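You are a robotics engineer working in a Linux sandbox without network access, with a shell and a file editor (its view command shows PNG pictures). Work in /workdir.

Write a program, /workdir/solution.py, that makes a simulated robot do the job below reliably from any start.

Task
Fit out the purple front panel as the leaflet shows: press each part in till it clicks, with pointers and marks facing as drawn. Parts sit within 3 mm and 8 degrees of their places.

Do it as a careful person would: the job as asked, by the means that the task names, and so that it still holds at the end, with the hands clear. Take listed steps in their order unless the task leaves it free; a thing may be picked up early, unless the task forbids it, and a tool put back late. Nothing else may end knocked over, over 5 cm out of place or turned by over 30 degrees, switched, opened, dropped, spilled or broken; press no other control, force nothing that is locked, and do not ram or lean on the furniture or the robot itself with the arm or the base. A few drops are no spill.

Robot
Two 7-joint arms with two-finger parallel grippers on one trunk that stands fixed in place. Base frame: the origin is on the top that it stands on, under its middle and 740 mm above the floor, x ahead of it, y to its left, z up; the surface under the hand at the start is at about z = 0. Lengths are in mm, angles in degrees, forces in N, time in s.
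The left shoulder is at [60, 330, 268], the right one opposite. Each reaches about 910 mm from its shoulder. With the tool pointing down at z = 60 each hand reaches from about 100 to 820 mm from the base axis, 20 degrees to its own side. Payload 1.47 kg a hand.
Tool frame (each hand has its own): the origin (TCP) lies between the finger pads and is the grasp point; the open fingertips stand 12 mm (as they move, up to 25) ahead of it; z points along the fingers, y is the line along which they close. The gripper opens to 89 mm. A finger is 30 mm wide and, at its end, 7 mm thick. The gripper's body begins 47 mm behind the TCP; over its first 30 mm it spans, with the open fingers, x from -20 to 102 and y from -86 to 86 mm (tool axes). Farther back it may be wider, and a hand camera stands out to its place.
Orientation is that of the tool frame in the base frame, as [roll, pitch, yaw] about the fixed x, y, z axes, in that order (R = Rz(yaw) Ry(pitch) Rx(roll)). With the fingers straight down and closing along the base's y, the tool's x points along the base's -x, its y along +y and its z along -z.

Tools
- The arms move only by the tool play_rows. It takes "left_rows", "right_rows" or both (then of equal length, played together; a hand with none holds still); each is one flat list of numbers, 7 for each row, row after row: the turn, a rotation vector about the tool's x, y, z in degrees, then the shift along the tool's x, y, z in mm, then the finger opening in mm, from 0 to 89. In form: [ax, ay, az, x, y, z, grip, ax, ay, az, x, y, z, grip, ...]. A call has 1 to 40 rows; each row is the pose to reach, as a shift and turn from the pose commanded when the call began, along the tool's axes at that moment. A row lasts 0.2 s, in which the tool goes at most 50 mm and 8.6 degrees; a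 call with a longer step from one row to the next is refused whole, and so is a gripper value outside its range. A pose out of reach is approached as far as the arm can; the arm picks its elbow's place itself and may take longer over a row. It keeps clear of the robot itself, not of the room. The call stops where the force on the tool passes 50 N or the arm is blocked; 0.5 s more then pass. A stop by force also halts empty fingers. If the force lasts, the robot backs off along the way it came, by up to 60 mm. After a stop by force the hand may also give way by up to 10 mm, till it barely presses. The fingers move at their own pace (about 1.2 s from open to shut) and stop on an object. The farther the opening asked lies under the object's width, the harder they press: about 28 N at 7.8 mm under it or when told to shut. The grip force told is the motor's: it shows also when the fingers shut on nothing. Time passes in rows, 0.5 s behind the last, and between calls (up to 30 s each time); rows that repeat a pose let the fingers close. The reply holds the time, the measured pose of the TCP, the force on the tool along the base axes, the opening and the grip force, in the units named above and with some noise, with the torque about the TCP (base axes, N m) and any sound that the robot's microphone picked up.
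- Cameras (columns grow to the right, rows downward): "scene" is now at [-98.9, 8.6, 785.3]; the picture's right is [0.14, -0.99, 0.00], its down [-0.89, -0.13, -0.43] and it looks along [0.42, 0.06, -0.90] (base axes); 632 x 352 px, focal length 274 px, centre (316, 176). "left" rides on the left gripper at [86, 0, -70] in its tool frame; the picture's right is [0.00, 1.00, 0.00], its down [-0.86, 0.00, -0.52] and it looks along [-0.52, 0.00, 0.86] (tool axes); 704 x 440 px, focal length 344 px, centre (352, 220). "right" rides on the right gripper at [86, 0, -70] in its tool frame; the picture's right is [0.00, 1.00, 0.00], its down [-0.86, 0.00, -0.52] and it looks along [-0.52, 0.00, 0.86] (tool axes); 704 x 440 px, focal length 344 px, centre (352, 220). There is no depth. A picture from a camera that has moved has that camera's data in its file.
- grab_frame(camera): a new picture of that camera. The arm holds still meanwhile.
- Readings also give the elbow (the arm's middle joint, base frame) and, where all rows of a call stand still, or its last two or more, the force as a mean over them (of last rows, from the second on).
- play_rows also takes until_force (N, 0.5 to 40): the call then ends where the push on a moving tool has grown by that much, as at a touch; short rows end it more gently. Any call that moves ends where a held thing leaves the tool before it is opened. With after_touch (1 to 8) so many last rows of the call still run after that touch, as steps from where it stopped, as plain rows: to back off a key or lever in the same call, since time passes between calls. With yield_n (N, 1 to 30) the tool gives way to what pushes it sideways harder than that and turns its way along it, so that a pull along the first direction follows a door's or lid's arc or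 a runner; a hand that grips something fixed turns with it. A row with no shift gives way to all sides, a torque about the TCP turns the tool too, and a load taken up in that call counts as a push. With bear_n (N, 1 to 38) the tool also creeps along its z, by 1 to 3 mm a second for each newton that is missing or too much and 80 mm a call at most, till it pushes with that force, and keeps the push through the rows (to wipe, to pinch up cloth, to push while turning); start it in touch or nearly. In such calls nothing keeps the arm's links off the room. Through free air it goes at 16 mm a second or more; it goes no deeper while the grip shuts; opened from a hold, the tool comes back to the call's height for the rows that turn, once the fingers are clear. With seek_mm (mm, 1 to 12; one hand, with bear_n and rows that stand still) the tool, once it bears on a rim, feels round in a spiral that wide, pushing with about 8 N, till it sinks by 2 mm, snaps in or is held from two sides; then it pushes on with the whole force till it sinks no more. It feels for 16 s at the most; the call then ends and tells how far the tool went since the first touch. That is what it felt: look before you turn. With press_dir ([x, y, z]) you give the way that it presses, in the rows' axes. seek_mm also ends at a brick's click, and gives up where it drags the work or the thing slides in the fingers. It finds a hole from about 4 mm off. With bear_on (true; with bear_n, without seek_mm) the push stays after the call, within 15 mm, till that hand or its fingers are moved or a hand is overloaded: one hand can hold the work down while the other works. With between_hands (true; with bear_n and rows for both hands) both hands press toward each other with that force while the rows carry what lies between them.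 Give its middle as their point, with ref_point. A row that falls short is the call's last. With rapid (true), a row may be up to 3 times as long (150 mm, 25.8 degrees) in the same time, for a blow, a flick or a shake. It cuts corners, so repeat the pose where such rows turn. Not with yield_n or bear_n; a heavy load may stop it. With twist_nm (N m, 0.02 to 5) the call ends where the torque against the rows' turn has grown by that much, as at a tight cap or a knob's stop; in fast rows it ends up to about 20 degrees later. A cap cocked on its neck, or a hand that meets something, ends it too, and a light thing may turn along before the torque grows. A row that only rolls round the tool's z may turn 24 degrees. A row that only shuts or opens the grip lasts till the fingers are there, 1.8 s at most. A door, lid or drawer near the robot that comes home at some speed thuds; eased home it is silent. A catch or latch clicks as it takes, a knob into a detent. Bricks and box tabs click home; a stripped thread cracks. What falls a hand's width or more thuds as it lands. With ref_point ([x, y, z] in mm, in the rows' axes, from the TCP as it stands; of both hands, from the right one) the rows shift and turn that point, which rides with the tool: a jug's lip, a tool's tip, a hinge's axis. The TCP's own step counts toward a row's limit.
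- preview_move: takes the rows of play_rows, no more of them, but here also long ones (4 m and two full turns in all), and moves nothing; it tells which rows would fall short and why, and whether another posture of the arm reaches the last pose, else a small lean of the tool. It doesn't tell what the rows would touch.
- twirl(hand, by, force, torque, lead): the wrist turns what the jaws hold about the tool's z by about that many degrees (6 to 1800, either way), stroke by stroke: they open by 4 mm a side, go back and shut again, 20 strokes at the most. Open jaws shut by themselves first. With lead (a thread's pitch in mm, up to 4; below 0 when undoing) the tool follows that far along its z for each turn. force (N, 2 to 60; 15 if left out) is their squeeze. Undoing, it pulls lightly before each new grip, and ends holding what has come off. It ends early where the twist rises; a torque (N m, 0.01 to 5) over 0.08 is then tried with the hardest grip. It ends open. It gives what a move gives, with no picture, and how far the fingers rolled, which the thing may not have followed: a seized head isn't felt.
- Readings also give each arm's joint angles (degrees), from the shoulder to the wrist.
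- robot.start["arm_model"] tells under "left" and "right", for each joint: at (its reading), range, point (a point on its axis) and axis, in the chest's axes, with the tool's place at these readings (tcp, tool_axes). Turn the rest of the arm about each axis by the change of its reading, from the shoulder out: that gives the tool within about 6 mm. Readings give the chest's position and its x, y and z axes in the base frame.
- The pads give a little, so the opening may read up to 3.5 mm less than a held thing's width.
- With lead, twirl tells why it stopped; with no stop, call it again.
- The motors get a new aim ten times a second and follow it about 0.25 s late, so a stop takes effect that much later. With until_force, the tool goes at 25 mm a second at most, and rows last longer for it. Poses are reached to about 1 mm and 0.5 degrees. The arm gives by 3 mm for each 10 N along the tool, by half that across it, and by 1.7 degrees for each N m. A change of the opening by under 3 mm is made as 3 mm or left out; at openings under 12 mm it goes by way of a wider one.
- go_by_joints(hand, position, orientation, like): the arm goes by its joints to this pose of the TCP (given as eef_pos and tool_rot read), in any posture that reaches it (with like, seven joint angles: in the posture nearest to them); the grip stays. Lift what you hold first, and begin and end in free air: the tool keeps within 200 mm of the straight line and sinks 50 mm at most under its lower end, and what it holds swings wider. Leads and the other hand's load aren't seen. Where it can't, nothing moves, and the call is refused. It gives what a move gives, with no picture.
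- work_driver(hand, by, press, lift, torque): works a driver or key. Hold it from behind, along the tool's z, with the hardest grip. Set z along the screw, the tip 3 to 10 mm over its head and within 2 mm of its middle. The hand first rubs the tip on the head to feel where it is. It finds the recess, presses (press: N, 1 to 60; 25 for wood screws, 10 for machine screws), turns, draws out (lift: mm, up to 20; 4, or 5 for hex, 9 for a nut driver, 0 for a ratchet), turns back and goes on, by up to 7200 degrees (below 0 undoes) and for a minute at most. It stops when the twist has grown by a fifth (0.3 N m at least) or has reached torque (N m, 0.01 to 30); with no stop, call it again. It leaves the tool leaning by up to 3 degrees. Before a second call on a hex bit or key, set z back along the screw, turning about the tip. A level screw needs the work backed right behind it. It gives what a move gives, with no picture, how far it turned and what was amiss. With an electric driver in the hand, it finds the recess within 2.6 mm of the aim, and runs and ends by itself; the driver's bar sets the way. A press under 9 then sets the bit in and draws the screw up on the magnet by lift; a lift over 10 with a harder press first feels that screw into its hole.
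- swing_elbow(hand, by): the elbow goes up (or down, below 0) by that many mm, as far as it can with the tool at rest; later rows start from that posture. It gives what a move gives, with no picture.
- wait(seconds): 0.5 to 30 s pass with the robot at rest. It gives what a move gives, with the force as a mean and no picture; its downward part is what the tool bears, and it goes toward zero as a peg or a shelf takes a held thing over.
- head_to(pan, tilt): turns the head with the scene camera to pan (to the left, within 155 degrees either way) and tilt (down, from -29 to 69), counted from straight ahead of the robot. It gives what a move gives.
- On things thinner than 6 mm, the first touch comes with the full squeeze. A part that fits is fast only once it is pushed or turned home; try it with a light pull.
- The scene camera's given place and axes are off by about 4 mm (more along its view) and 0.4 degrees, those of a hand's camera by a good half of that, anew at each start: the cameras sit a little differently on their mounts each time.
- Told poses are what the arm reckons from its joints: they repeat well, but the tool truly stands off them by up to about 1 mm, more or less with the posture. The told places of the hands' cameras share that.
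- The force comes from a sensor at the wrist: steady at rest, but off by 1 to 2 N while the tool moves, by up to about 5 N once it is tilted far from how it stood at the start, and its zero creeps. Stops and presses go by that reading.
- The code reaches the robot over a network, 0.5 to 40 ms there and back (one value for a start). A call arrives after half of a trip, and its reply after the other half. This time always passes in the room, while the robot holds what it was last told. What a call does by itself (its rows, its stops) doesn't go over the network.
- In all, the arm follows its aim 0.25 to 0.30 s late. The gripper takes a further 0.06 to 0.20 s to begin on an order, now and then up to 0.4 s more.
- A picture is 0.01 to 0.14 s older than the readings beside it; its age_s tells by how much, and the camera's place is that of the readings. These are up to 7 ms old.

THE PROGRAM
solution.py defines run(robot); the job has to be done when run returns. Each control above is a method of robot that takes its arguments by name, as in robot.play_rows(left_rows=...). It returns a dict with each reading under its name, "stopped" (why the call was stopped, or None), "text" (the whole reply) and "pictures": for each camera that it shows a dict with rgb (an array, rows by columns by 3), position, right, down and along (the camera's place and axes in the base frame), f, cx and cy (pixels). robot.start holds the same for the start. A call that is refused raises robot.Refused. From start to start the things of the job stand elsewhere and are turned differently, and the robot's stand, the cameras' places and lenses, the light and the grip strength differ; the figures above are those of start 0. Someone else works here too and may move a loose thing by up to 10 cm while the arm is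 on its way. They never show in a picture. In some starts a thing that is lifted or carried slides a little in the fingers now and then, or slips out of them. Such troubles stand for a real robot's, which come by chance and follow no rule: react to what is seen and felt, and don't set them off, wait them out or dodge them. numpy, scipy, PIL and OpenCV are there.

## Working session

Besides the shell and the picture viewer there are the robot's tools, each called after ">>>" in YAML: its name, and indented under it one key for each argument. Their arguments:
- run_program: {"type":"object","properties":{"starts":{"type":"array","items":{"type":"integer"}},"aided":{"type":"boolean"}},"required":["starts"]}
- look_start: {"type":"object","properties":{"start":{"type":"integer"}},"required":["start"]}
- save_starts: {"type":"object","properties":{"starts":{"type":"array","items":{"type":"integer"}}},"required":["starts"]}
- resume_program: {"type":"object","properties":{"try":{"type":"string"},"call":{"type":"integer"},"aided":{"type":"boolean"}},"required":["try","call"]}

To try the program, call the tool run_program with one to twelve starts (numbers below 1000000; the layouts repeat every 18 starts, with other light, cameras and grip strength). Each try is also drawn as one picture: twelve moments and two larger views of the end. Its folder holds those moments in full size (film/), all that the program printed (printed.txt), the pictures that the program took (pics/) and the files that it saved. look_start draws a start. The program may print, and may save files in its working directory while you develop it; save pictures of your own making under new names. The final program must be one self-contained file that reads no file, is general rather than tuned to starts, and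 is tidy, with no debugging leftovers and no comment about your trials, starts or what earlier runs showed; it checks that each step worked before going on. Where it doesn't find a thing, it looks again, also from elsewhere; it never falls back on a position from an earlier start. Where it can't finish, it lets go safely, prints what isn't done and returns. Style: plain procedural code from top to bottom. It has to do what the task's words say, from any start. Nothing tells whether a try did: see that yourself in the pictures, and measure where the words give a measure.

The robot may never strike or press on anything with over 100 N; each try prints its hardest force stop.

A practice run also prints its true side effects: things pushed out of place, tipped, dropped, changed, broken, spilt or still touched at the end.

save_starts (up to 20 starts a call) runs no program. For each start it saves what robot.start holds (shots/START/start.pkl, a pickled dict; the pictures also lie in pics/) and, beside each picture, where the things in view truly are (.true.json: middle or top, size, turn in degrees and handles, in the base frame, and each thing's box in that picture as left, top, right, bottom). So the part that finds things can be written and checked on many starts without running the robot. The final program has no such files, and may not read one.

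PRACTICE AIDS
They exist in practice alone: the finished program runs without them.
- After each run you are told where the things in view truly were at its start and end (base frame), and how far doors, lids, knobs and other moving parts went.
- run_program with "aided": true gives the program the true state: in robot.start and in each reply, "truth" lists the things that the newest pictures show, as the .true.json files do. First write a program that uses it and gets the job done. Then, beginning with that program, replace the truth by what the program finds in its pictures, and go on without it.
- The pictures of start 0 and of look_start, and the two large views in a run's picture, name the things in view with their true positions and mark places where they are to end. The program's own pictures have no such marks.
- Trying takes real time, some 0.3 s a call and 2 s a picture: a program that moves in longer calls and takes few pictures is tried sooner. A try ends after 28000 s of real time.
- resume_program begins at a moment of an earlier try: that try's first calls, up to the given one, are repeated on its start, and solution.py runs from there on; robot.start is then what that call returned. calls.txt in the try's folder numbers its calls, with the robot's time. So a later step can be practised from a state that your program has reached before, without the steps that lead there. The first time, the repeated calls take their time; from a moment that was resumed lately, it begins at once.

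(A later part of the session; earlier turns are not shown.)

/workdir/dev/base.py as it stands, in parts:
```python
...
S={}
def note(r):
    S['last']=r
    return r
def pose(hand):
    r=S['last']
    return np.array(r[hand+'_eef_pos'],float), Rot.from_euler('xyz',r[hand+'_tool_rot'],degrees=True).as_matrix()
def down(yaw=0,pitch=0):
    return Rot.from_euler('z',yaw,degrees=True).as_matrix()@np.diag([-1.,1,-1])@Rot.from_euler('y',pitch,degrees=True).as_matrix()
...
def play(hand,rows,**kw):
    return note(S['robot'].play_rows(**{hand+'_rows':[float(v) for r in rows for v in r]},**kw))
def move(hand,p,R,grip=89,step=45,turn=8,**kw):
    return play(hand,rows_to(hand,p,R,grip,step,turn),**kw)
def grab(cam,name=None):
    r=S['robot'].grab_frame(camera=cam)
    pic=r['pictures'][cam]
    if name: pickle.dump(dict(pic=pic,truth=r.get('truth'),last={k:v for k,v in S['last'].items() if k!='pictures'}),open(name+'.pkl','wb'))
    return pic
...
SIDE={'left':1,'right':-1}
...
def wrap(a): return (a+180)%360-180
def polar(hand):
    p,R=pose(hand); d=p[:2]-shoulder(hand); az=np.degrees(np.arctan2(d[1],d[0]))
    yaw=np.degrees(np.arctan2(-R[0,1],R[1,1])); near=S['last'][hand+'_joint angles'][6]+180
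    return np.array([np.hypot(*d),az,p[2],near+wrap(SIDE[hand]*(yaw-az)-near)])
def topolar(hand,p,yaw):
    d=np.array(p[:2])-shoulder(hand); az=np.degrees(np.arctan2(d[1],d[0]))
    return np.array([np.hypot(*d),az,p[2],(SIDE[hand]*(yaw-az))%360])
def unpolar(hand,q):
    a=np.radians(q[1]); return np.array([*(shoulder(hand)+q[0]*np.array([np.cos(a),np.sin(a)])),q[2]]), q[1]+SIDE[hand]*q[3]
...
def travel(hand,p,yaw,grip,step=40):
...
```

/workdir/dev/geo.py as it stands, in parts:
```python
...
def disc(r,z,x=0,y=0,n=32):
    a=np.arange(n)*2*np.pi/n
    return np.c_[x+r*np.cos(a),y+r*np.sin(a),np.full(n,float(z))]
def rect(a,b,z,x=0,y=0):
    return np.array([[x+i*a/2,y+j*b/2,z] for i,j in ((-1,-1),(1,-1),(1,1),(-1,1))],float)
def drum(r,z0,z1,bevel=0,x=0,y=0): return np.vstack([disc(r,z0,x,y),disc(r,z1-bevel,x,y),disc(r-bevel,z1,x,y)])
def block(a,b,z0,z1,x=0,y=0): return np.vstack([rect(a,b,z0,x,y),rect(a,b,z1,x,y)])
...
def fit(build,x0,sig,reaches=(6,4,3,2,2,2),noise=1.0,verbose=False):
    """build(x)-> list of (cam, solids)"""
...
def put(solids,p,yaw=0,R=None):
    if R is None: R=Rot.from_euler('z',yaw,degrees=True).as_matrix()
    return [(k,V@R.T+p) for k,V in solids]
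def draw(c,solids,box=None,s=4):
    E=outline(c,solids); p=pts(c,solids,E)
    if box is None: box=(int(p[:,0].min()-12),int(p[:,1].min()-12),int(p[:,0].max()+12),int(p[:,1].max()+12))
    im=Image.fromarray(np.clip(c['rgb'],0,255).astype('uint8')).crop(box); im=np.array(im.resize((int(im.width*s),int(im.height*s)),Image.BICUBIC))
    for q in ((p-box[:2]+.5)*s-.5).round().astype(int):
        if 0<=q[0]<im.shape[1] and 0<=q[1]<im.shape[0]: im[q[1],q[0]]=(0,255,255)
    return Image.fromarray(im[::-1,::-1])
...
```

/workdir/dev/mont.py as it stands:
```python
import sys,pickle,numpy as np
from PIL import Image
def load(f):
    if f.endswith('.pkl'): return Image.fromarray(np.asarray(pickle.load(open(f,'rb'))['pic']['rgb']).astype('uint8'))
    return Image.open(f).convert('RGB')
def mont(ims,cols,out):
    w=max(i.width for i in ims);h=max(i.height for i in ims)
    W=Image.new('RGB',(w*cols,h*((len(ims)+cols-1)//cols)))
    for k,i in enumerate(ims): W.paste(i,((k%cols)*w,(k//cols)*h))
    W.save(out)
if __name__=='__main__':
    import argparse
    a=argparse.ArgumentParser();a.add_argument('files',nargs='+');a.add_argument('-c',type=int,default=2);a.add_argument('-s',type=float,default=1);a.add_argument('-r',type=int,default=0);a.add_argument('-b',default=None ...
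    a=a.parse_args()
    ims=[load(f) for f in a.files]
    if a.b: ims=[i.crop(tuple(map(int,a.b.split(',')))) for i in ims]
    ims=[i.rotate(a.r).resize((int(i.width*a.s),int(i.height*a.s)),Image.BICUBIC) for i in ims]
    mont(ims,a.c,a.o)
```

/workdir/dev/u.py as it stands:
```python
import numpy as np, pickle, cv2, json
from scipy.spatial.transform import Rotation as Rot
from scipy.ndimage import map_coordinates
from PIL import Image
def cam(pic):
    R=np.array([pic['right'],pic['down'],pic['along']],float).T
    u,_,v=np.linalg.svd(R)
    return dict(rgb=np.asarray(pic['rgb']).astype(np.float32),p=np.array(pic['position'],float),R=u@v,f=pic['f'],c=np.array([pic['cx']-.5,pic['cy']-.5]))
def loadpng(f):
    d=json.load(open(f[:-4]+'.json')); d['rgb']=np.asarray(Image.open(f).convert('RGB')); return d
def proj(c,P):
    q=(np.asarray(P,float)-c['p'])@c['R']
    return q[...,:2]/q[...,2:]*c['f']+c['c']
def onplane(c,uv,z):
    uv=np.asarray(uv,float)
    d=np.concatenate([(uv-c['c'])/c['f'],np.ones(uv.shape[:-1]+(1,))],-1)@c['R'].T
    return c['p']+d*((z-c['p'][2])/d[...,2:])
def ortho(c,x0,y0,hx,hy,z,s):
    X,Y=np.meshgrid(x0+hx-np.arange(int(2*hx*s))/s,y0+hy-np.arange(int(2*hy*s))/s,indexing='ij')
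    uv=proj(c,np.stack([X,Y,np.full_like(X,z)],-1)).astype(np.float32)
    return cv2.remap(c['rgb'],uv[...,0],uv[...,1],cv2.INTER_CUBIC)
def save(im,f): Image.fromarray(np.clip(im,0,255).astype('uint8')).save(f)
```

View /workdir/pics/m.png

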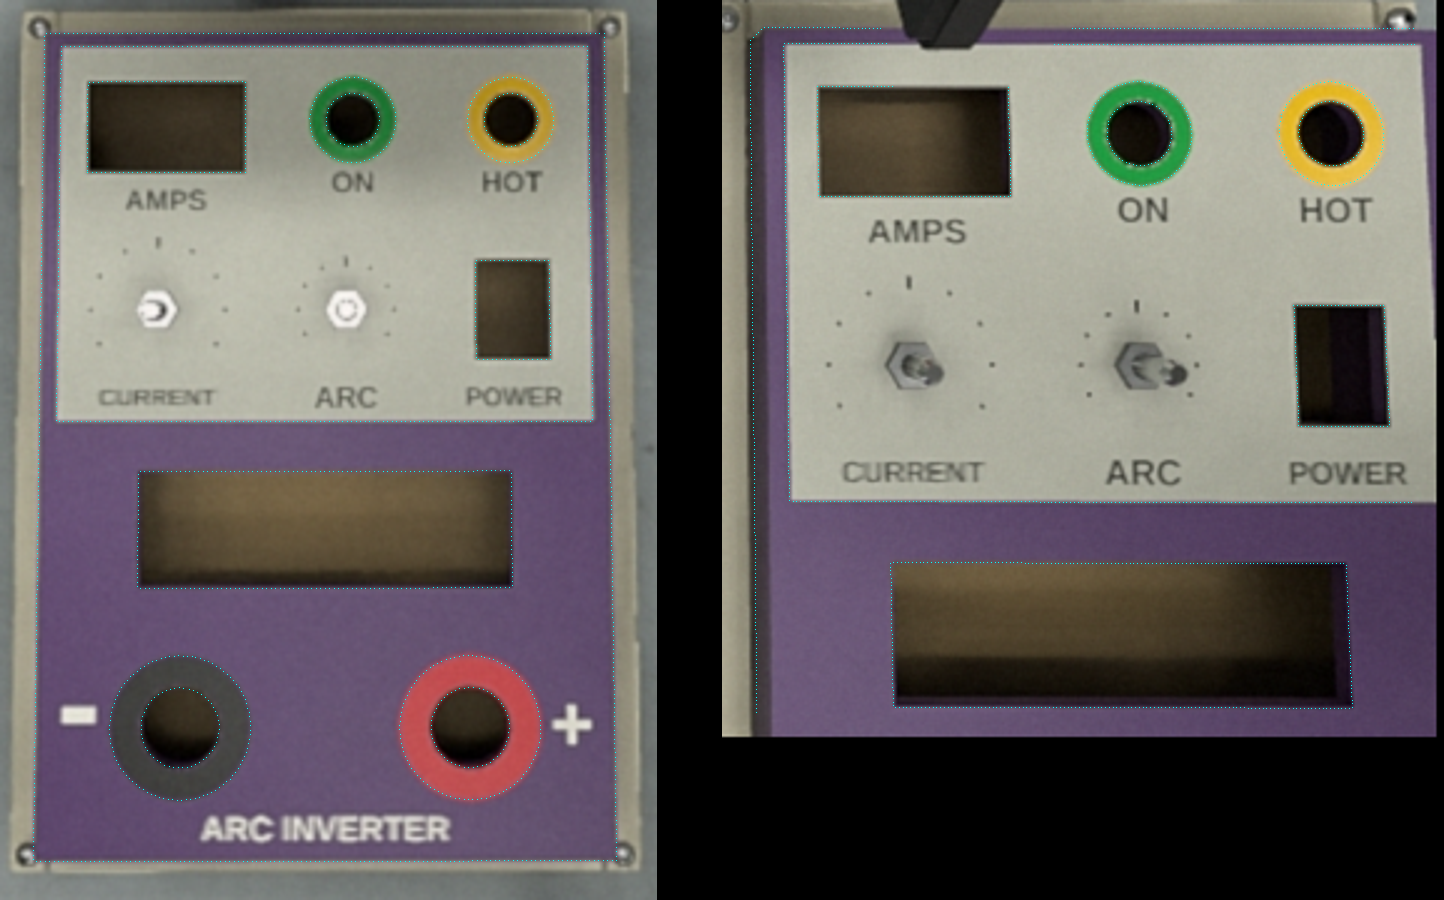

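```bash
cd /workdir; cat > dev/t3.py <<'EOF'
from geo import *
from mont import mont
def L(n): return cam(pickle.load(open(f'/workdir/runs/004_start1/{n}.pkl','rb'))['pic'])
ims=[]
def go(name,files,pos,yaw,G,model,fixed=(),rnd=True):
    C=[L(f) for f in files]; n=len(C)
    def build(x):
        g=dict(zip(G,x[2*n+1:]))
        return [(c,put(model(**g),[*x[2*i:2*i+2],0],x[2*n])) for i,c in enumerate(C)]
    x=list(pos)*n+[yaw]+list(G.values())
    x=fit(build,x,[5,5]*n+[.01 if rnd else 3]+[.001]*len(G),reaches=(10,8,6,4))
    x=fit(build,x,[5,5]*n+[.01 if rnd else 3]+[.001 if k in fixed else 1.5 for k in G],reaches=(4,4,3,3,2,2,2))
    print(name,x[:2*n+1].round(1),{k:round(float(v),1) for k,v in zip(G,x[2*n+1:])},round(fit.q,2))
    for c,s in build(x)[1:]: ims.append(draw(c,s,s=3 if name!='grille' else 1.5))
go('socket',['red_cable_socket0','red_cable_socket1'],(444,-196),0,dict(rs=10.4,r=16,z1=16,h=31,b=1.5,rb=8.7),lambda rs,r,z1,h,b,rb:[('red',drum(rs,0,z1)),('red',drum(r,z1,h,b)),('brass',disc(rb,h))])
go('cap',['red_dust_cap0','red_dust_cap1'],(283,-178),0,dict(rs=6,r=10.5,z1=8,h=20,b=1),lambda rs,r,z1,h,b:[('red',drum(rs,0,z1)),('red',drum(r,z1,h,b))],fixed='h')
go('bcap',['black_dust_cap0','black_dust_cap1','vent_grille2'],(503,267),0,dict(rs=6,r=10.5,z1=8,h=20,b=1),lambda rs,r,z1,h,b:[('black',drum(rs,0,z1)),('black',drum(r,z1,h,b))],fixed='h')
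go('lamp',['yellow_pilot_lamp0','yellow_pilot_lamp1'],(240,-301),0,dict(rs=7,r=9.5,rl=9,z1=13,z2=17,h=28,b=1.5),lambda rs,r,rl,z1,z2,h,b:[('black',drum(rs,0,z1)),('steel',drum(r,z1,z2)),('yellow',drum(rl,z2,h,b))],fixed=['h'])
go('lknob',['large_knob0','large_knob1'],(448,372),143,dict(rs=15.5,r=14.5,z1=2.5,h=18.5,rt=13.3),lambda rs,r,z1,h,rt:[('black',drum(rs,0,z1)),('black',drum(r,z1,h,1)),('yellow',disc(rt,h)),('black',rect(13,1.6,h+.3,7.5))],rnd=False)
go('sknob',['small_knob0','small_knob1'],(177,-67),-86,dict(rs=10,r=9,z1=2.5,h=18.5,rt=7.8),lambda rs,r,z1,h,rt:[('black',drum(rs,0,z1)),('black',drum(r,z1,h,1)),('blue',disc(rt,h)),('white',rect(8,2,h+.3,5))],rnd=False)
go('meter',['amp_meter1','amp_meter0','amp_meter1'],(256,287),247,dict(a=30,b=49,sa=25,sb=44,z1=14,h=23,ga=22,gb=42,wx=-12.5,wa=3,wb=30),lambda a,b,sa,sb,z1,h,ga,gb,wx,wa,wb:[('black',block(sa,sb,0,z1)),('black',block(a,b,z1,h)),('white',rect(wa,wb,h,wx))],rnd=False,fixed=['h'])
go('grille',['vent_grille0','vent_grille1','vent_grille2','vent_grille3'],(415,170),-65,dict(a=38,b=110,sa=31,sb=103,z1=8,h=16),lambda a,b,sa,sb,z1,h:[('black',block(sa,sb,0,z1)),('black',block(a,b,z1,h))],rnd=False,fixed=['h'])
def rocker(a,b,sa,sb,z1,z2,ra,rb,h1,h0,x1,x0):
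    return [('black',block(sa,sb,0,z1)),('black',block(a,b,z1,z2)),('red',np.vstack([rect(ra,rb,z2),rect(0,rb,h1,x1),rect(0,rb,h0,x0)]))]
go('rocker',['yellow_pilot_lamp1','rocker_switch0','yellow_pilot_lamp0','yellow_pilot_lamp1'],(210,-347),119,dict(a=32,b=25,sa=27,sb=20,z1=14,z2=22,ra=26,rb=19,h1=30,h0=25,x1=12,x0=-13),rocker,rnd=False,fixed=['h1'])
mont(ims,4,'/workdir/pics/m.png')
EOF
cd dev; time python3 t3.py
```

```text
socket [ 444.3 -196.1  445.1 -196.1    0. ] {'rs': 10.6, 'r': 16.1, 'z1': 16.8, 'h': 29.6, 'b': 1.7, 'rb': 8.7} 0.95
cap [ 284.3 -177.5  283.2 -177.5   -0. ] {'rs': 4.8, 'r': 10.4, 'z1': 7.9, 'h': 20.0, 'b': 2.2} 0.93
bcap [504.4 267.9 506.4 267.4 510.8 273.8   0. ] {'rs': 5.9, 'r': 10.7, 'z1': 7.3, 'h': 20.0, 'b': 1.5} 0.95
lamp [ 239.9 -300.7  240.  -301.3    0. ] {'rs': 7.3, 'r': 9.9, 'rl': 9.2, 'z1': 12.8, 'z2': 16.2, 'h': 28.0, 'b': 4.3} 0.91
lknob [449.4 372.8 450.6 373.2 142.8] {'rs': 16.4, 'r': 15.2, 'z1': 3.2, 'h': 19.1, 'rt': 13.4} 0.97
sknob [177.5 -68.2 177.2 -70.7 -86.4] {'rs': 10.2, 'r': 9.5, 'z1': 2.7, 'h': 18.0, 'rt': 7.5} 0.91
meter [258.1 287.1 257.2 287.  258.1 287.1 246.4] {'a': 30.3, 'b': 50.1, 'sa': 26.4, 'sb': 45.0, 'z1': 14.1, 'h': 23.0, 'ga': 22.0, 'gb': 42.0, 'wx': -13.7, 'wa': 2.4, 'wb': 31.0} 0.85
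grille [416.9 171.  418.  170.9 417.  171.5 416.8 167.5 -64.9] {'a': 38.9, 'b': 113.3, 'sa': 31.7, 'sb': 107.4, 'z1': 7.7, 'h': 16.0} 0.79
rocker [ 210.8 -346.5  210.9 -346.3  210.9 -347.   210.8 -346.5  118.5] {'a': 31.5, 'b': 24.0, 'sa': 25.7, 'sb': 20.9, 'z1': 12.8, 'z2': 19.5, 'ra': 24.1, 'rb': 17.6, 'h1': 30.0, 'h0': 24.7, 'x1': 11.9, 'x0': -12.4} 0.66
real	0m2.227s
user	0m2.248s
sys	0m0.144s
```

View /workdir/pics/m.png

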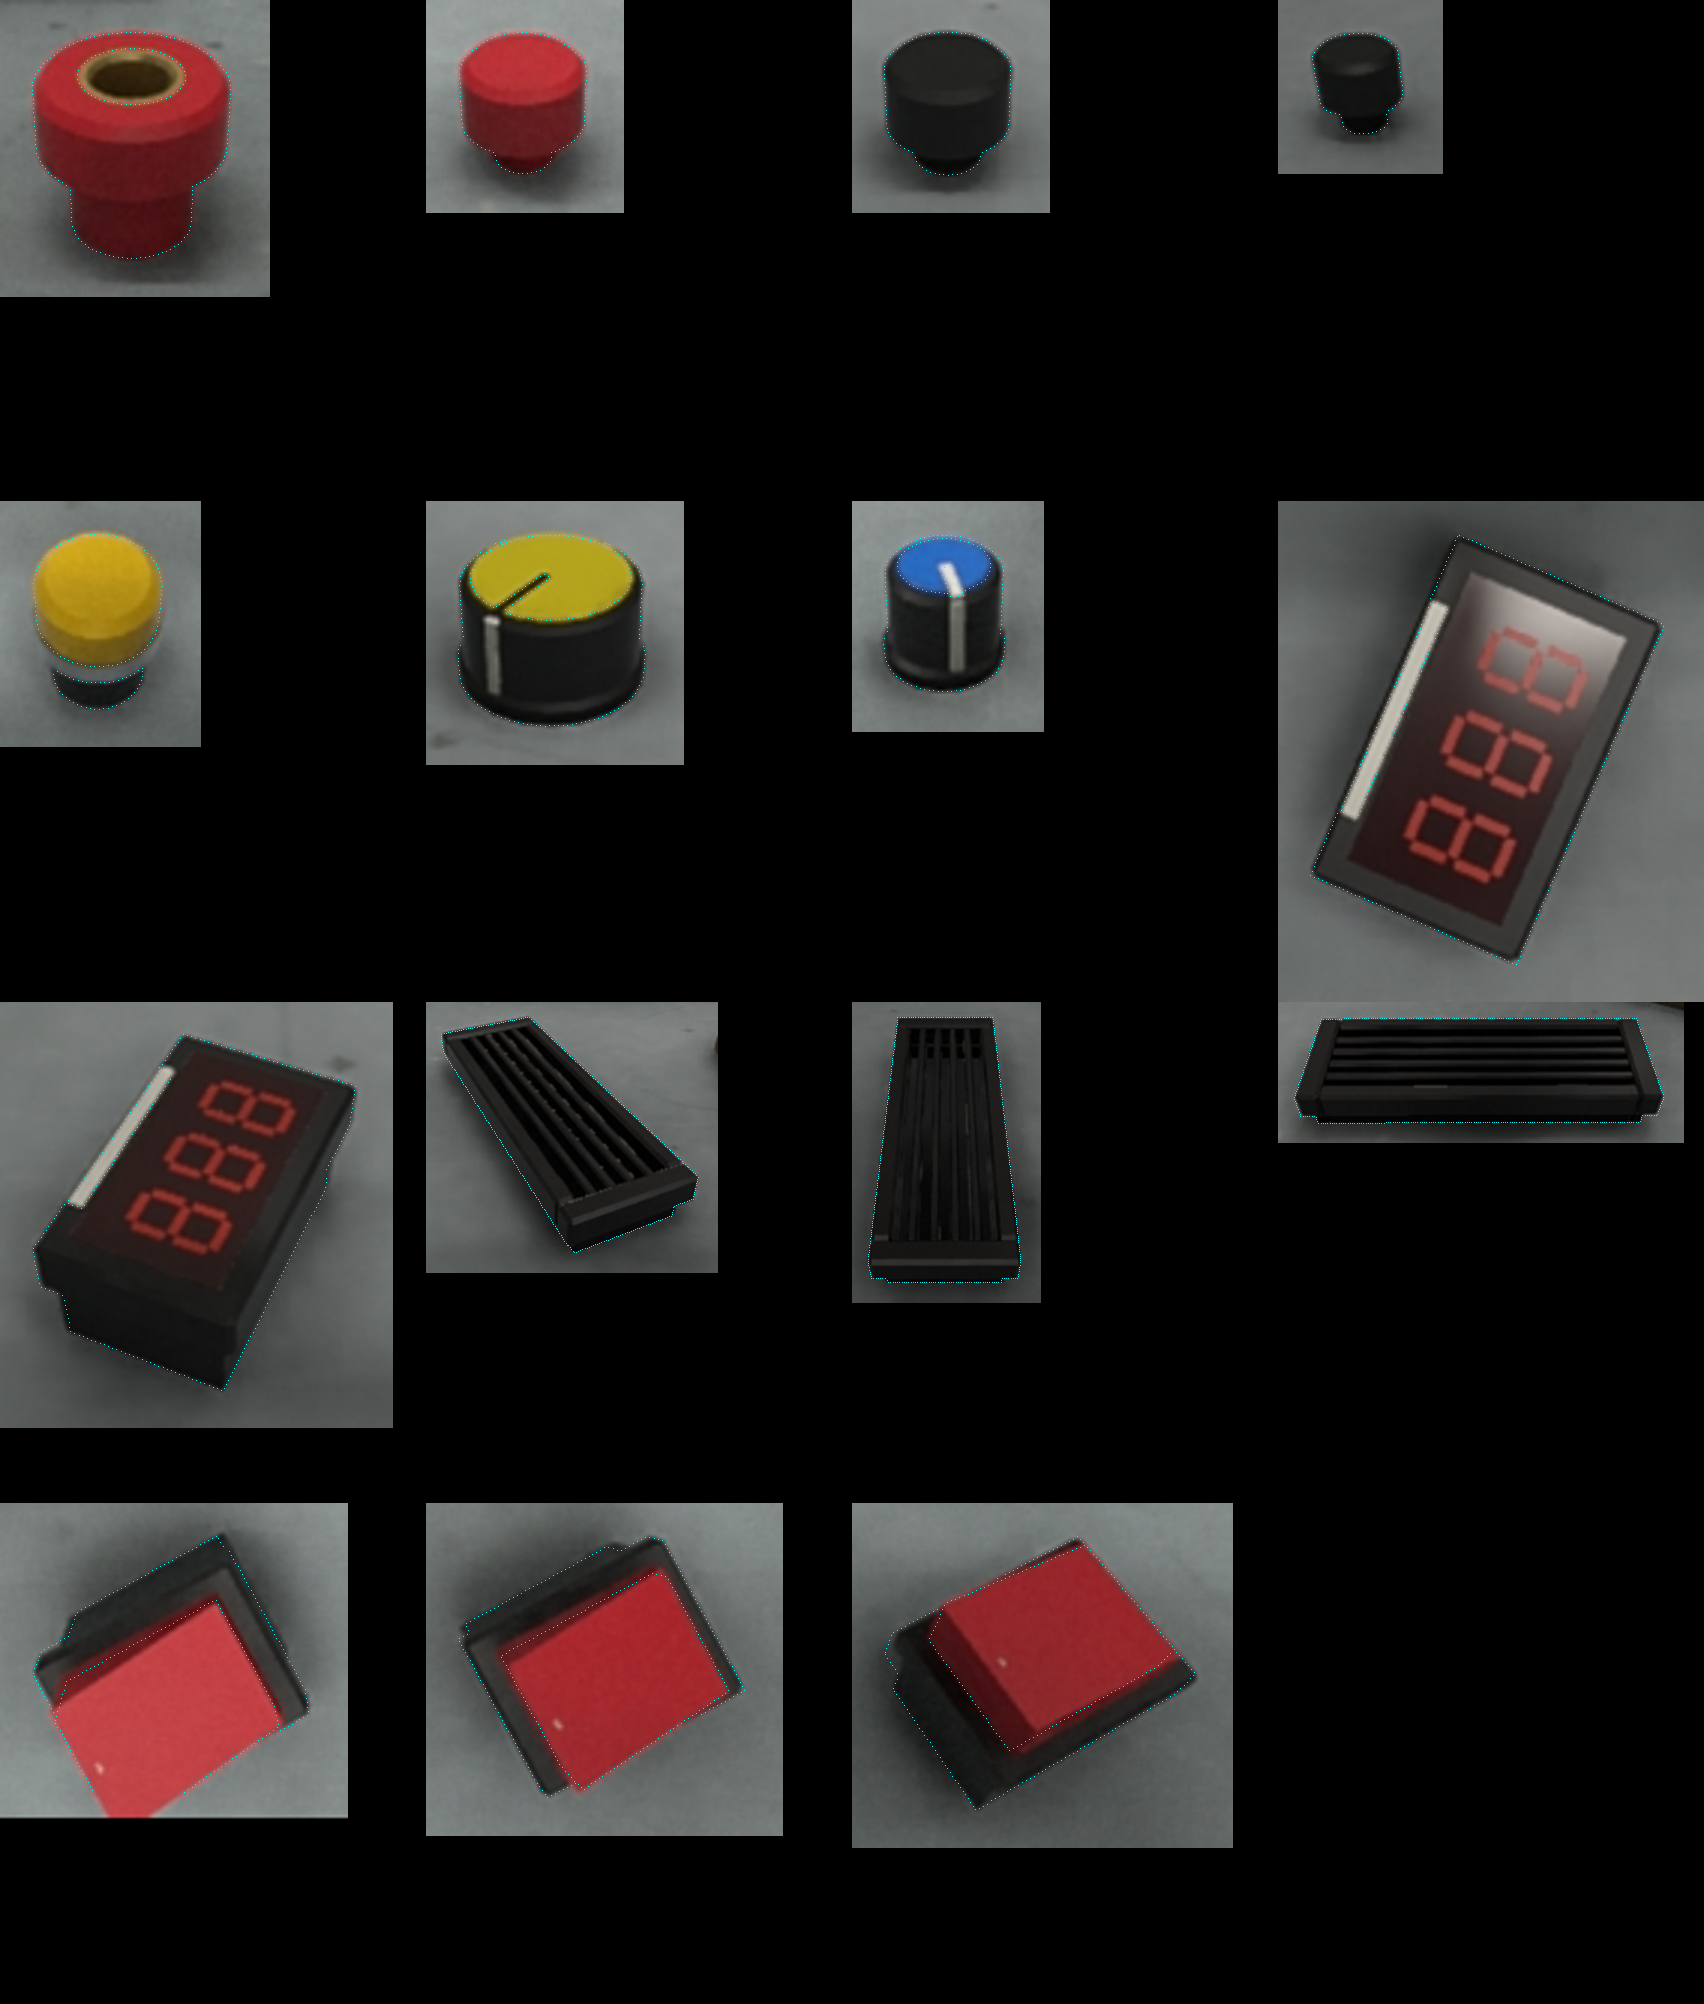

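```bash
cd /workdir; cat >> dev/base.py <<'EOF'
def tip(w): return 12+np.sqrt(55**2-(35.465-(89-w)/2)**2)-42.04
STD={'stopped','text','clock','truth','pictures','chest position','chest axes','head pan, tilt'}
def show(tag,hand):
    r=S['last']
    ex={k:v for k,v in r.items() if k not in STD and not k.startswith(('left_','right_')) and 'joints allow' not in k}
    print(' ',tag,r[hand+'_eef_pos'],'F',r[hand+'_force'],'w',r[hand+'_width'],r[hand+'_grip_force'],r['stopped'] or '',ex or '')
PARTS={ # seat x,y, width x,y, stem, height
 'red cable socket':((-79,-40),32,32,16,31),'black cable socket':((-79,40),32,32,16,31),'vent grille':((-25,0),38,110,8,16),
 'rocker switch':((36,-53),32,25,13,30),'amp meter':((88,45),30,49,14,23),'yellow pilot lamp':((90,-53),19,19,13,28),'green pilot lamp':((90,-8),19,19,13,28),
 'small knob':((36,-6),19,19,4,19),'large knob':((36,47),30,30,4,19),'red dust cap':((-79,-40),21,21,8,20),'black dust cap':((-79,40),21,21,8,20)}
EOF
cat dev/base.py > solution.py; cat >> solution.py <<'EOF'
def run(robot):
    S['robot']=robot; note(robot.start)
    T={t['name']:t for t in robot.start['truth']}
    P=np.array(T['front panel']['centre'][:2])
    def park(h):
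        p,_=pose(h); q=polar(h)
        travel(h,[p[0],p[1],max(p[2],200)],unpolar(h,q)[1],89)
        travel(h,*unpolar(h,[350,60*SIDE[h],250,180]),89)
    def look(h,name):
        grab(h,name); T.update({t['name']:t for t in pickle.load(open(name+'.pkl','rb'))['truth']})
    park('left')
    for h in ('right','left'):
        for i,(yaw,d,z) in enumerate([(0,10,190),(90,10,170),(180,30,190),(270,10,150)]):
            yaw*=SIDE[h]; a=np.radians(yaw)
            travel(h,[P[0]+d*np.cos(a),P[1]+d*np.sin(a),z],yaw,89); look(h,f'cal_{h}{i}')
        park(h)
    cur='left'
    for n,(seat,wx,wy,stem,H) in PARTS.items():
        tag=n.replace(' ','_')
        h='left' if T[n]['centre'][1]>0 else 'right'
        if h!=cur: park(cur)
        cur=h
        for k in range(2):
            c=T[n]['centre']; head=T[n]['yaw']+90
            if 'knob' in n or wx!=wy:
                opts=[90,270] if 'grille' in n else [0,90,180,270] if wx!=wy else range(0,360,15)
                def cost(g):
                    rel=[topolar(h,c,head+g)[3],topolar(h,[*(P+seat),0],g)[3]]
                    return sum(1000*(abs(r-180)>168) for r in rel)+abs(wrap(g))+.3*abs(wrap(head+g))
                g=min(opts,key=cost); y0=head+g; y1=g
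            else:
                g=0; y0=min((0,60,-60,90,-90),key=lambda y:abs(topolar(h,c,y)[3]-180)>160); y1=0
            w=wy if g%180==0 else wx
            zg=stem+1.5+tip(w)
            if k==0: travel(h,[c[0],c[1],150],y0,89); look(h,tag+'_look')
        print(n,h,round(y0),y1,'zg',round(zg,1))
        if topolar(h,c,0)[0]<180: continue
        travel(h,[c[0],c[1],zg+40],y0,w+20); look(h,tag+'_pre')
        move(h,[c[0],c[1],zg],down(y0),w+20,step=15); move(h,[c[0],c[1],zg],down(y0),w+20)
        play(h,[[0]*6+[w-10]]); show('shut',h); look(h,tag+'_shut')
        G=w-10
        move(h,[c[0],c[1],115],down(y0),G,step=25)
        t=P+seat; rim=51 if 'knob' in n else 52 if 'cap' in n else 37
        travel(h,[*t,115],y1,G); show('over',h)
        move(h,[*t,zg+rim+5],down(y1),G,step=15); move(h,[*t,zg+rim+5],down(y1),G); look(h,tag+'_hover')
        play(h,[[0,0,0,0,0,z,G] for z in np.arange(1.5,28,1.5)],until_force=4); show(f'touch {zg+rim-pose(h)[0][2]:.1f}',h)
        play(h,[[0]*6+[G]]*5,bear_n=28,seek_mm=3); show(f'seek {zg+rim-pose(h)[0][2]:.1f}',h)
        play(h,[[0,0,0,0,0,-6,G]]); show('ease',h)
        play(h,[[0]*6+[w+8]]); 
        play(h,[[0,0,0,0,0,-z,w+8] for z in (10,30,55)]);play(h,[[0]*6+[89]]); look(h,tag+'_done'); print('  ',T[n]['centre'],T[n]['yaw'],T[n]['tilt'],T[n]['foot_top_z'])
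    park(cur)
EOF
```

```text
(no output)
```

>>> run_program:
  starts: [1]
  aided: true

```text
start 1: the program ran to its end; ended at 411 s after 258 calls; force stops 0; side effects: none; picture: runs/006_start1/film.png
truly, at the start (base frame, mm): black cable socket middle [495.0, 24.0, 16.0], turned -162.0 degrees; black dust cap middle [503.0, 267.0, 10.0], turned 29.0 degrees; red cable socket middle [444.0, -196.0, 16.0], turned 27.0 degrees; red dust cap middle [283.0, -178.0, 10.0], turned -142.0 degrees; green pilot lamp middle [124.0, -165.0, 14.0], turned 24.0 degrees; yellow pilot lamp middle [240.0, -301.0, 14.0], turned -98.0 degrees; large knob middle [448.0, 372.0, 9.0], turned 53.0 degrees; small knob middle [177.0, -67.0, 9.0], turned -176.0 degrees; rocker switch middle [285.0, -355.0, 15.0], turned 34.0 degrees; amp meter middle [256.0, 287.0, 12.0], turned 157.0 degrees; vent grille middle [415.0, 170.0, 8.0], turned -155.0 degrees; front panel middle [345.0, 5.0, 30.0], turned -90.0 degrees; leaflet middle [629.0, 5.0, 133.0], turned -90.0 degrees
truly, at the end (base frame, mm): black cable socket middle [266.0, 45.0, 36.0], turned -162.0 degrees; black dust cap middle [266.0, 45.0, 53.0], turned -32.0 degrees; red cable socket middle [266.0, -35.0, 36.0], turned -33.0 degrees; red dust cap middle [266.0, -35.0, 53.0], turned -143.0 degrees; green pilot lamp middle [124.0, -165.0, 14.0], turned 24.0 degrees; yellow pilot lamp middle [435.0, -48.0, 39.0], turned -174.0 degrees; large knob middle [381.0, 52.0, 50.0], turned -90.0 degrees; small knob middle [381.0, -1.0, 50.0], turned -90.0 degrees; rocker switch middle [381.0, -48.0, 37.0], turned -90.0 degrees; amp meter middle [433.0, 50.0, 36.0], turned -90.0 degrees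; vent grille middle [320.0, 5.0, 39.0], turned -90.0 degrees; large flange nut middle [240.0, 605.0, 6.0], turned -73.0 degrees; terminal boot middle [255.0, 545.0, 14.0], turned -10.0 degrees; large flange nut middle [295.0, 605.0, 6.0], turned -39.0 degrees; thermal switch middle [330.0, 550.0, 10.0], turned -90.0 degrees; snubber capacitor middle [395.0, 595.0, 13.0], turned -105.0 degrees
, or is held from two sides; the commanded pose is now the measured one {'the left tool went since the first touch': [-1.8, 0.1, -1.2], 'heard': 'snap', 'stopped in row 5 (left hand)': 'it sank and bears again, or is held from two sides; the commanded pose is now the measured one'}
  ease [379.4, 51.6, 75.3] F [-0.4, 0.7, -3.0] w 30.8 28.3  
   [381.0, 52.0, 50.0] -90.0 0 [40.0, 59.0]
red dust cap right 0 0 zg 34.4
  shut [283.2, -178.0, 34.4] F [0.0, -0.8, -0.1] w 20.9 24.7  
  over [266.0, -34.6, 114.3] F [0.5, -0.8, 0.0] w 20.9 25.0  
  touch 2.8 [265.8, -34.8, 83.6] F [-0.1, -0.7, -0.2] w 20.9 24.2 stopped in row 8 (right hand): the force on the tool changed by as much as was asked; the commanded pose now lies on the row's line, as far along as the tool got {'stopped in row 8 (right hand)': "the force on the tool changed by as much as was asked; the commanded pose now lies on the row's line, as far along as the tool got"}
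  seek 9.1 [265.6, -34.8, 77.3] F [-0.3, -2.0, 1.2] w 20.9 24.3 stopped in row 5 (right hand): it sank and bears again, or is held from two sides; the commanded pose is now the measured one {'the right tool went since the first touch': [-0.3, -0.5, -1.0], 'heard': 'snap', 'stopped in row 5 (right hand)': 'it sank and bears again, or is held from two sides; the commanded pose is now the measured one'}
  ease [266.2, -35.0, 82.5] F [1.5, 0.0, -3.7] w 20.9 24.1  
   [266.0, -35.0, 53.0] -143.0 1 [43.0, 63.0]
black dust cap left 60 0 zg 34.4
  shut [503.1, 266.3, 34.4] F [-0.5, 0.4, 0.1] w 20.9 24.2  
  over [266.1, 44.5, 113.5] F [-0.4, 0.6, 0.1] w 20.9 25.0  
  touch 6.8 [265.8, 44.5, 79.6] F [-0.4, 1.0, 1.2] w 20.9 25.0 stopped in row 10 (left hand): the force on the tool changed by as much as was asked; the commanded pose now lies on the row's line, as far along as the tool got {'stopped in row 10 (left hand)': "the force on the tool changed by as much as was asked; the commanded pose now lies on the row's line, as far along as the tool got"}
  seek 9.4 [266.0, 44.3, 77.0] F [-0.9, 1.7, 1.2] w 20.9 24.8 stopped in row 5 (left hand): it sank and bears again, or is held from two sides; the commanded pose is now the measured one {'the left tool went since the first touch': [0.1, 0.3, -2.4], 'heard': 'snap', 'stopped in row 5 (left hand)': 'it sank and bears again, or is held from two sides; the commanded pose is now the measured one'}
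  ease [266.0, 44.7, 82.3] F [0.4, 0.3, -3.3] w 20.9 24.4  
   [266.0, 45.0, 53.0] -32.0 0 [43.0, 63.0]
```

```bash
cd /workdir; cat runs/006_start1/printed.txt | cut -c1-330
```

```text
red cable socket right 60 0 zg 42.0
  shut [443.6, -195.6, 42.6] F [0.0, -0.2, 0.4] w 31.9 25.0  
  over [265.9, -36.1, 114.3] F [0.1, -0.1, -0.4] w 31.9 25.3  
  touch -0.3 [266.2, -34.8, 79.3] F [0.1, -0.2, -0.5] w 31.9 25.2 stopped in row 6 (right hand): the force on the tool changed by as much as was asked; the commanded pose now lies on the row's line, as far along as the tool got {'stopped in row 6 (right hand)': "the force on the tool changed by as much as was asked; the commande
  seek 16.4 [266.4, -34.5, 62.6] F [0.4, -1.2, 0.6] w 31.9 25.7 stopped in row 5 (right hand): it sank and bears again, or is held from two sides; the commanded pose is now the measured one {'the right tool went since the first touch': [-0.2, -0.1, -10.1], 'heard': 'snap', 'stopped in row 5 (right hand)': 'it sank and bears agai
  ease [266.7, -35.1, 68.0] F [1.7, -0.3, -2.6] w 31.9 25.2  
   [266.0, -35.0, 36.0] -33.0 0 [20.0, 51.0]
black cable socket left 0 0 zg 42.0
  shut [495.1, 24.0, 42.0] F [0.0, 0.0, 0.1] w 31.9 24.3  
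  over [265.7, 45.2, 114.8] F [0.0, 0.0, -0.4] w 31.9 24.5  
  touch 5.4 [266.3, 44.9, 73.6] F [-0.1, 0.5, -1.3] w 31.9 25.1 stopped in row 10 (left hand): the force on the tool changed by as much as was asked; the commanded pose now lies on the row's line, as far along as the tool got {'stopped in row 10 (left hand)': "the force on the tool changed by as much as was asked; the commanded 
  seek 16.3 [265.6, 44.6, 62.7] F [-1.0, 0.9, 1.2] w 31.9 24.6 stopped in row 5 (left hand): it sank and bears again, or is held from two sides; the commanded pose is now the measured one {'the left tool went since the first touch': [-0.6, 0.1, -9.7], 'heard': 'snap', 'stopped in row 5 (left hand)': 'it sank and bears again, or 
  ease [266.0, 44.5, 67.6] F [0.0, 0.2, -3.2] w 31.9 24.2  
   [266.0, 45.0, 37.0] -162.0 0 [21.0, 52.0]
vent grille left 25 90 zg 33.5
  shut [415.9, 169.8, 34.3] F [-0.2, 0.4, 0.2] w 38.0 25.2  
  over [321.2, 4.9, 114.2] F [0.2, 0.6, -0.2] w 38.0 25.0  
  touch -1.7 [320.2, 4.5, 72.2] F [0.1, 0.5, -0.1] w 38.0 25.1 stopped in row 5 (left hand): the force on the tool changed by as much as was asked; the commanded pose now lies on the row's line, as far along as the tool got {'stopped in row 5 (left hand)': "the force on the tool changed by as much as was asked; the commanded pos
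  seek 5.7 [319.0, 6.1, 64.8] F [1.3, -0.3, -0.4] w 38.0 25.1 stopped in row 5 (left hand): it sank and bears again, or is held from two sides; the commanded pose is now the measured one {'the left tool went since the first touch': [-0.6, 1.0, -1.6], 'heard': 'snap', 'stopped in row 5 (left hand)': 'it sank and bears again, or i
  ease [319.0, 6.1, 69.3] F [0.7, -0.6, -3.8] w 38.0 25.8  
   [320.0, 5.0, 39.0] -90.0 0 [31.0, 47.0]
rocker switch right 124 0 zg 39.4
  shut [285.0, -355.2, 39.5] F [0.0, -0.5, 0.6] w 24.7 24.3  
  over [380.8, -47.7, 115.4] F [0.1, -0.6, -0.2] w 24.7 24.1  
  touch 11.4 [381.7, -48.1, 65.0] F [0.2, -0.6, 0.4] w 24.7 24.9 stopped in row 13 (right hand): the force on the tool changed by as much as was asked; the commanded pose now lies on the row's line, as far along as the tool got {'stopped in row 13 (right hand)': "the force on the tool changed by as much as was asked; the command
  seek 13.0 [380.5, -47.2, 63.4] F [1.2, -0.9, -0.2] w 24.7 24.3 stopped in row 5 (right hand): it sank and bears again, or is held from two sides; the commanded pose is now the measured one {'the right tool went since the first touch': [-1.5, 0.2, -1.1], 'heard': 'snap', 'stopped in row 5 (right hand)': 'it sank and bears again
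  ease [380.0, -47.4, 67.5] F [0.0, -0.7, -3.4] w 24.7 24.8  
   [381.0, -48.0, 37.0] -90.0 0 [22.0, 52.0]
amp meter left 247 0 zg 38.2
  shut [256.1, 286.7, 38.6] F [-0.3, 0.4, 0.2] w 48.6 25.5  
  over [433.4, 50.2, 115.5] F [-0.1, 0.5, -0.2] w 48.6 25.5  
  touch 0.5 [433.0, 49.8, 74.7] F [-0.2, 0.3, -0.1] w 48.6 26.0 stopped in row 6 (left hand): the force on the tool changed by as much as was asked; the commanded pose now lies on the row's line, as far along as the tool got {'stopped in row 6 (left hand)': "the force on the tool changed by as much as was asked; the commanded po
  seek 12.8 [431.6, 50.4, 62.4] F [0.7, -0.6, -0.4] w 48.6 25.6 stopped in row 5 (left hand): it sank and bears again, or is held from two sides; the commanded pose is now the measured one {'the left tool went since the first touch': [-1.4, 0.8, -1.3], 'heard': 'snap', 'stopped in row 5 (left hand)': 'it sank and bears again, or
  ease [431.3, 50.2, 66.8] F [-0.1, -1.2, -3.9] w 48.6 25.3  
   [433.0, 50.0, 36.0] -90.0 0 [24.0, 47.0]
yellow pilot lamp right 60 0 zg 39.5
  shut [240.2, -300.9, 39.0] F [0.1, -0.9, -0.1] w 19.4 27.7  
  over [435.4, -47.5, 115.5] F [0.0, -0.5, 0.0] w 19.4 27.2  
  touch -0.6 [435.0, -48.1, 77.1] F [-0.1, -0.7, 0.7] w 19.4 27.3 stopped in row 6 (right hand): the force on the tool changed by as much as was asked; the commanded pose now lies on the row's line, as far along as the tool got {'stopped in row 6 (right hand)': "the force on the tool changed by as much as was asked; the commande
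  seek 12.1 [436.7, -48.9, 64.4] F [-0.3, -1.2, 2.4] w 19.4 27.0 stopped in row 5 (right hand): it sank and bears again, or is held from two sides; the commanded pose is now the measured one {'the right tool went since the first touch': [1.6, -1.1, -12.7], 'stopped in row 5 (right hand)': 'it sank and bears again, or is held fro
  ease [436.6, -49.1, 69.6] F [0.0, -0.8, -0.2] w 19.4 26.8  
   [435.0, -48.0, 39.0] -177.0 0 [25.0, 53.0]
green pilot lamp right 0 0 zg 39.5
small knob right -86 0 zg 30.5
  shut [177.2, -66.9, 30.9] F [0.0, -0.8, 0.1] w 20.1 28.0  
  over [380.7, 0.4, 115.0] F [0.1, -0.6, 0.1] w 20.1 27.8  
  touch 0.6 [381.4, -0.7, 80.9] F [0.1, -0.7, 0.0] w 20.1 28.0 stopped in row 7 (right hand): the force on the tool changed by as much as was asked; the commanded pose now lies on the row's line, as far along as the tool got {'stopped in row 7 (right hand)': "the force on the tool changed by as much as was asked; the commanded p
  seek 10.9 [381.3, -2.3, 70.6] F [0.8, -0.9, 0.4] w 20.1 26.6 stopped in row 5 (right hand): it sank and bears again, or is held from two sides; the commanded pose is now the measured one {'the right tool went since the first touch': [0.0, -1.6, -1.4], 'heard': 'snap', 'stopped in row 5 (right hand)': 'it sank and bears again, 
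  ease [380.9, -2.3, 75.4] F [-0.3, -0.2, -2.8] w 20.1 28.5  
   [381.0, -1.0, 50.0] -90.0 0 [40.0, 59.0]
large knob left 143 0 zg 30.1
  shut [447.8, 371.9, 30.5] F [-0.1, 0.6, 0.3] w 30.8 27.8  
  over [381.7, 52.4, 115.0] F [-0.7, 0.4, -0.4] w 30.8 28.1  
  touch 9.3 [381.6, 51.9, 71.8] F [-0.4, 0.7, 1.2] w 30.8 27.5 stopped in row 12 (left hand): the force on the tool changed by as much as was asked; the commanded pose now lies on the row's line, as far along as the tool got {'stopped in row 12 (left hand)': "the force on the tool changed by as much as was asked; the commanded p
  seek 10.9 [380.0, 51.8, 70.2] F [-0.3, 1.9, 1.0] w 30.8 28.1 stopped in row 5 (left hand): it sank and bears again, or is held from two sides; the commanded pose is now the measured one {'the left tool went since the first touch': [-1.8, 0.1, -1.2], 'heard': 'snap', 'stopped in row 5 (left hand)': 'it sank and bears again, or 
  ease [379.4, 51.6, 75.3] F [-0.4, 0.7, -3.0] w 30.8 28.3  
   [381.0, 52.0, 50.0] -90.0 0 [40.0, 59.0]
red dust cap right 0 0 zg 34.4
  shut [283.2, -178.0, 34.4] F [0.0, -0.8, -0.1] w 20.9 24.7  
  over [266.0, -34.6, 114.3] F [0.5, -0.8, 0.0] w 20.9 25.0  
  touch 2.8 [265.8, -34.8, 83.6] F [-0.1, -0.7, -0.2] w 20.9 24.2 stopped in row 8 (right hand): the force on the tool changed by as much as was asked; the commanded pose now lies on the row's line, as far along as the tool got {'stopped in row 8 (right hand)': "the force on the tool changed by as much as was asked; the commande
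  seek 9.1 [265.6, -34.8, 77.3] F [-0.3, -2.0, 1.2] w 20.9 24.3 stopped in row 5 (right hand): it sank and bears again, or is held from two sides; the commanded pose is now the measured one {'the right tool went since the first touch': [-0.3, -0.5, -1.0], 'heard': 'snap', 'stopped in row 5 (right hand)': 'it sank and bears again
  ease [266.2, -35.0, 82.5] F [1.5, 0.0, -3.7] w 20.9 24.1  
   [266.0, -35.0, 53.0] -143.0 1 [43.0, 63.0]
black dust cap left 60 0 zg 34.4
  shut [503.1, 266.3, 34.4] F [-0.5, 0.4, 0.1] w 20.9 24.2  
  over [266.1, 44.5, 113.5] F [-0.4, 0.6, 0.1] w 20.9 25.0  
  touch 6.8 [265.8, 44.5, 79.6] F [-0.4, 1.0, 1.2] w 20.9 25.0 stopped in row 10 (left hand): the force on the tool changed by as much as was asked; the commanded pose now lies on the row's line, as far along as the tool got {'stopped in row 10 (left hand)': "the force on the tool changed by as much as was asked; the commanded p
  seek 9.4 [266.0, 44.3, 77.0] F [-0.9, 1.7, 1.2] w 20.9 24.8 stopped in row 5 (left hand): it sank and bears again, or is held from two sides; the commanded pose is now the measured one {'the left tool went since the first touch': [0.1, 0.3, -2.4], 'heard': 'snap', 'stopped in row 5 (left hand)': 'it sank and bears again, or is
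  ease [266.0, 44.7, 82.3] F [0.4, 0.3, -3.3] w 20.9 24.4  
   [266.0, 45.0, 53.0] -32.0 0 [43.0, 63.0]
```

```bash
cd /workdir/runs/006_start1; sed -n 36,60p calls.txt | tr '\n' ';'; echo; awk 'NR>1{if($2-p>4)printf "%s:%.0f ",$1,$2-p}{p=$2}' calls.txt; python3 ../../dev/mont.py {red_cable_socket,black_cable_socket,vent_grille,rocker_switch,amp_meter,yellow_pilot_lamp,small_knob,large_knob,black_dust_cap}_hover.pkl  -r 180 -s 1 -b 152,110,552,440 -c 3 -o /workdir/pics/m.png
```

```text
36 64.0 s play_rows;37 68.2 s play_rows;38 69.3 s play_rows;39 70.1 s play_rows;40 70.1 s grab_frame;41 71.8 s play_rows;42 75.6 s play_rows;43 76.3 s play_rows;44 77.5 s play_rows;45 78.6 s play_rows;46 80.1 s play_rows;47 80.2 s grab_frame;48 81.1 s play_rows;49 86.1 s play_rows;50 88.6 s play_rows;51 93.6 s play_rows;52 96.3 s play_rows;53 96.3 s grab_frame;54 97.4 s play_rows;55 97.5 s grab_frame;56 98.6 s play_rows;57 99.4 s play_rows;58 100.7 s play_rows;59 100.7 s grab_frame;60 101.9 s play_rows;
2:5 13:5 14:5 24:5 36:5 37:4 49:5 51:5 86:8 93:5 103:5 109:8 116:5 127:5 133:8 140:5 151:5 152:4 157:4 179:7 186:5 197:4 202:8 209:5 211:5 233:5 235:5 257:5 
```

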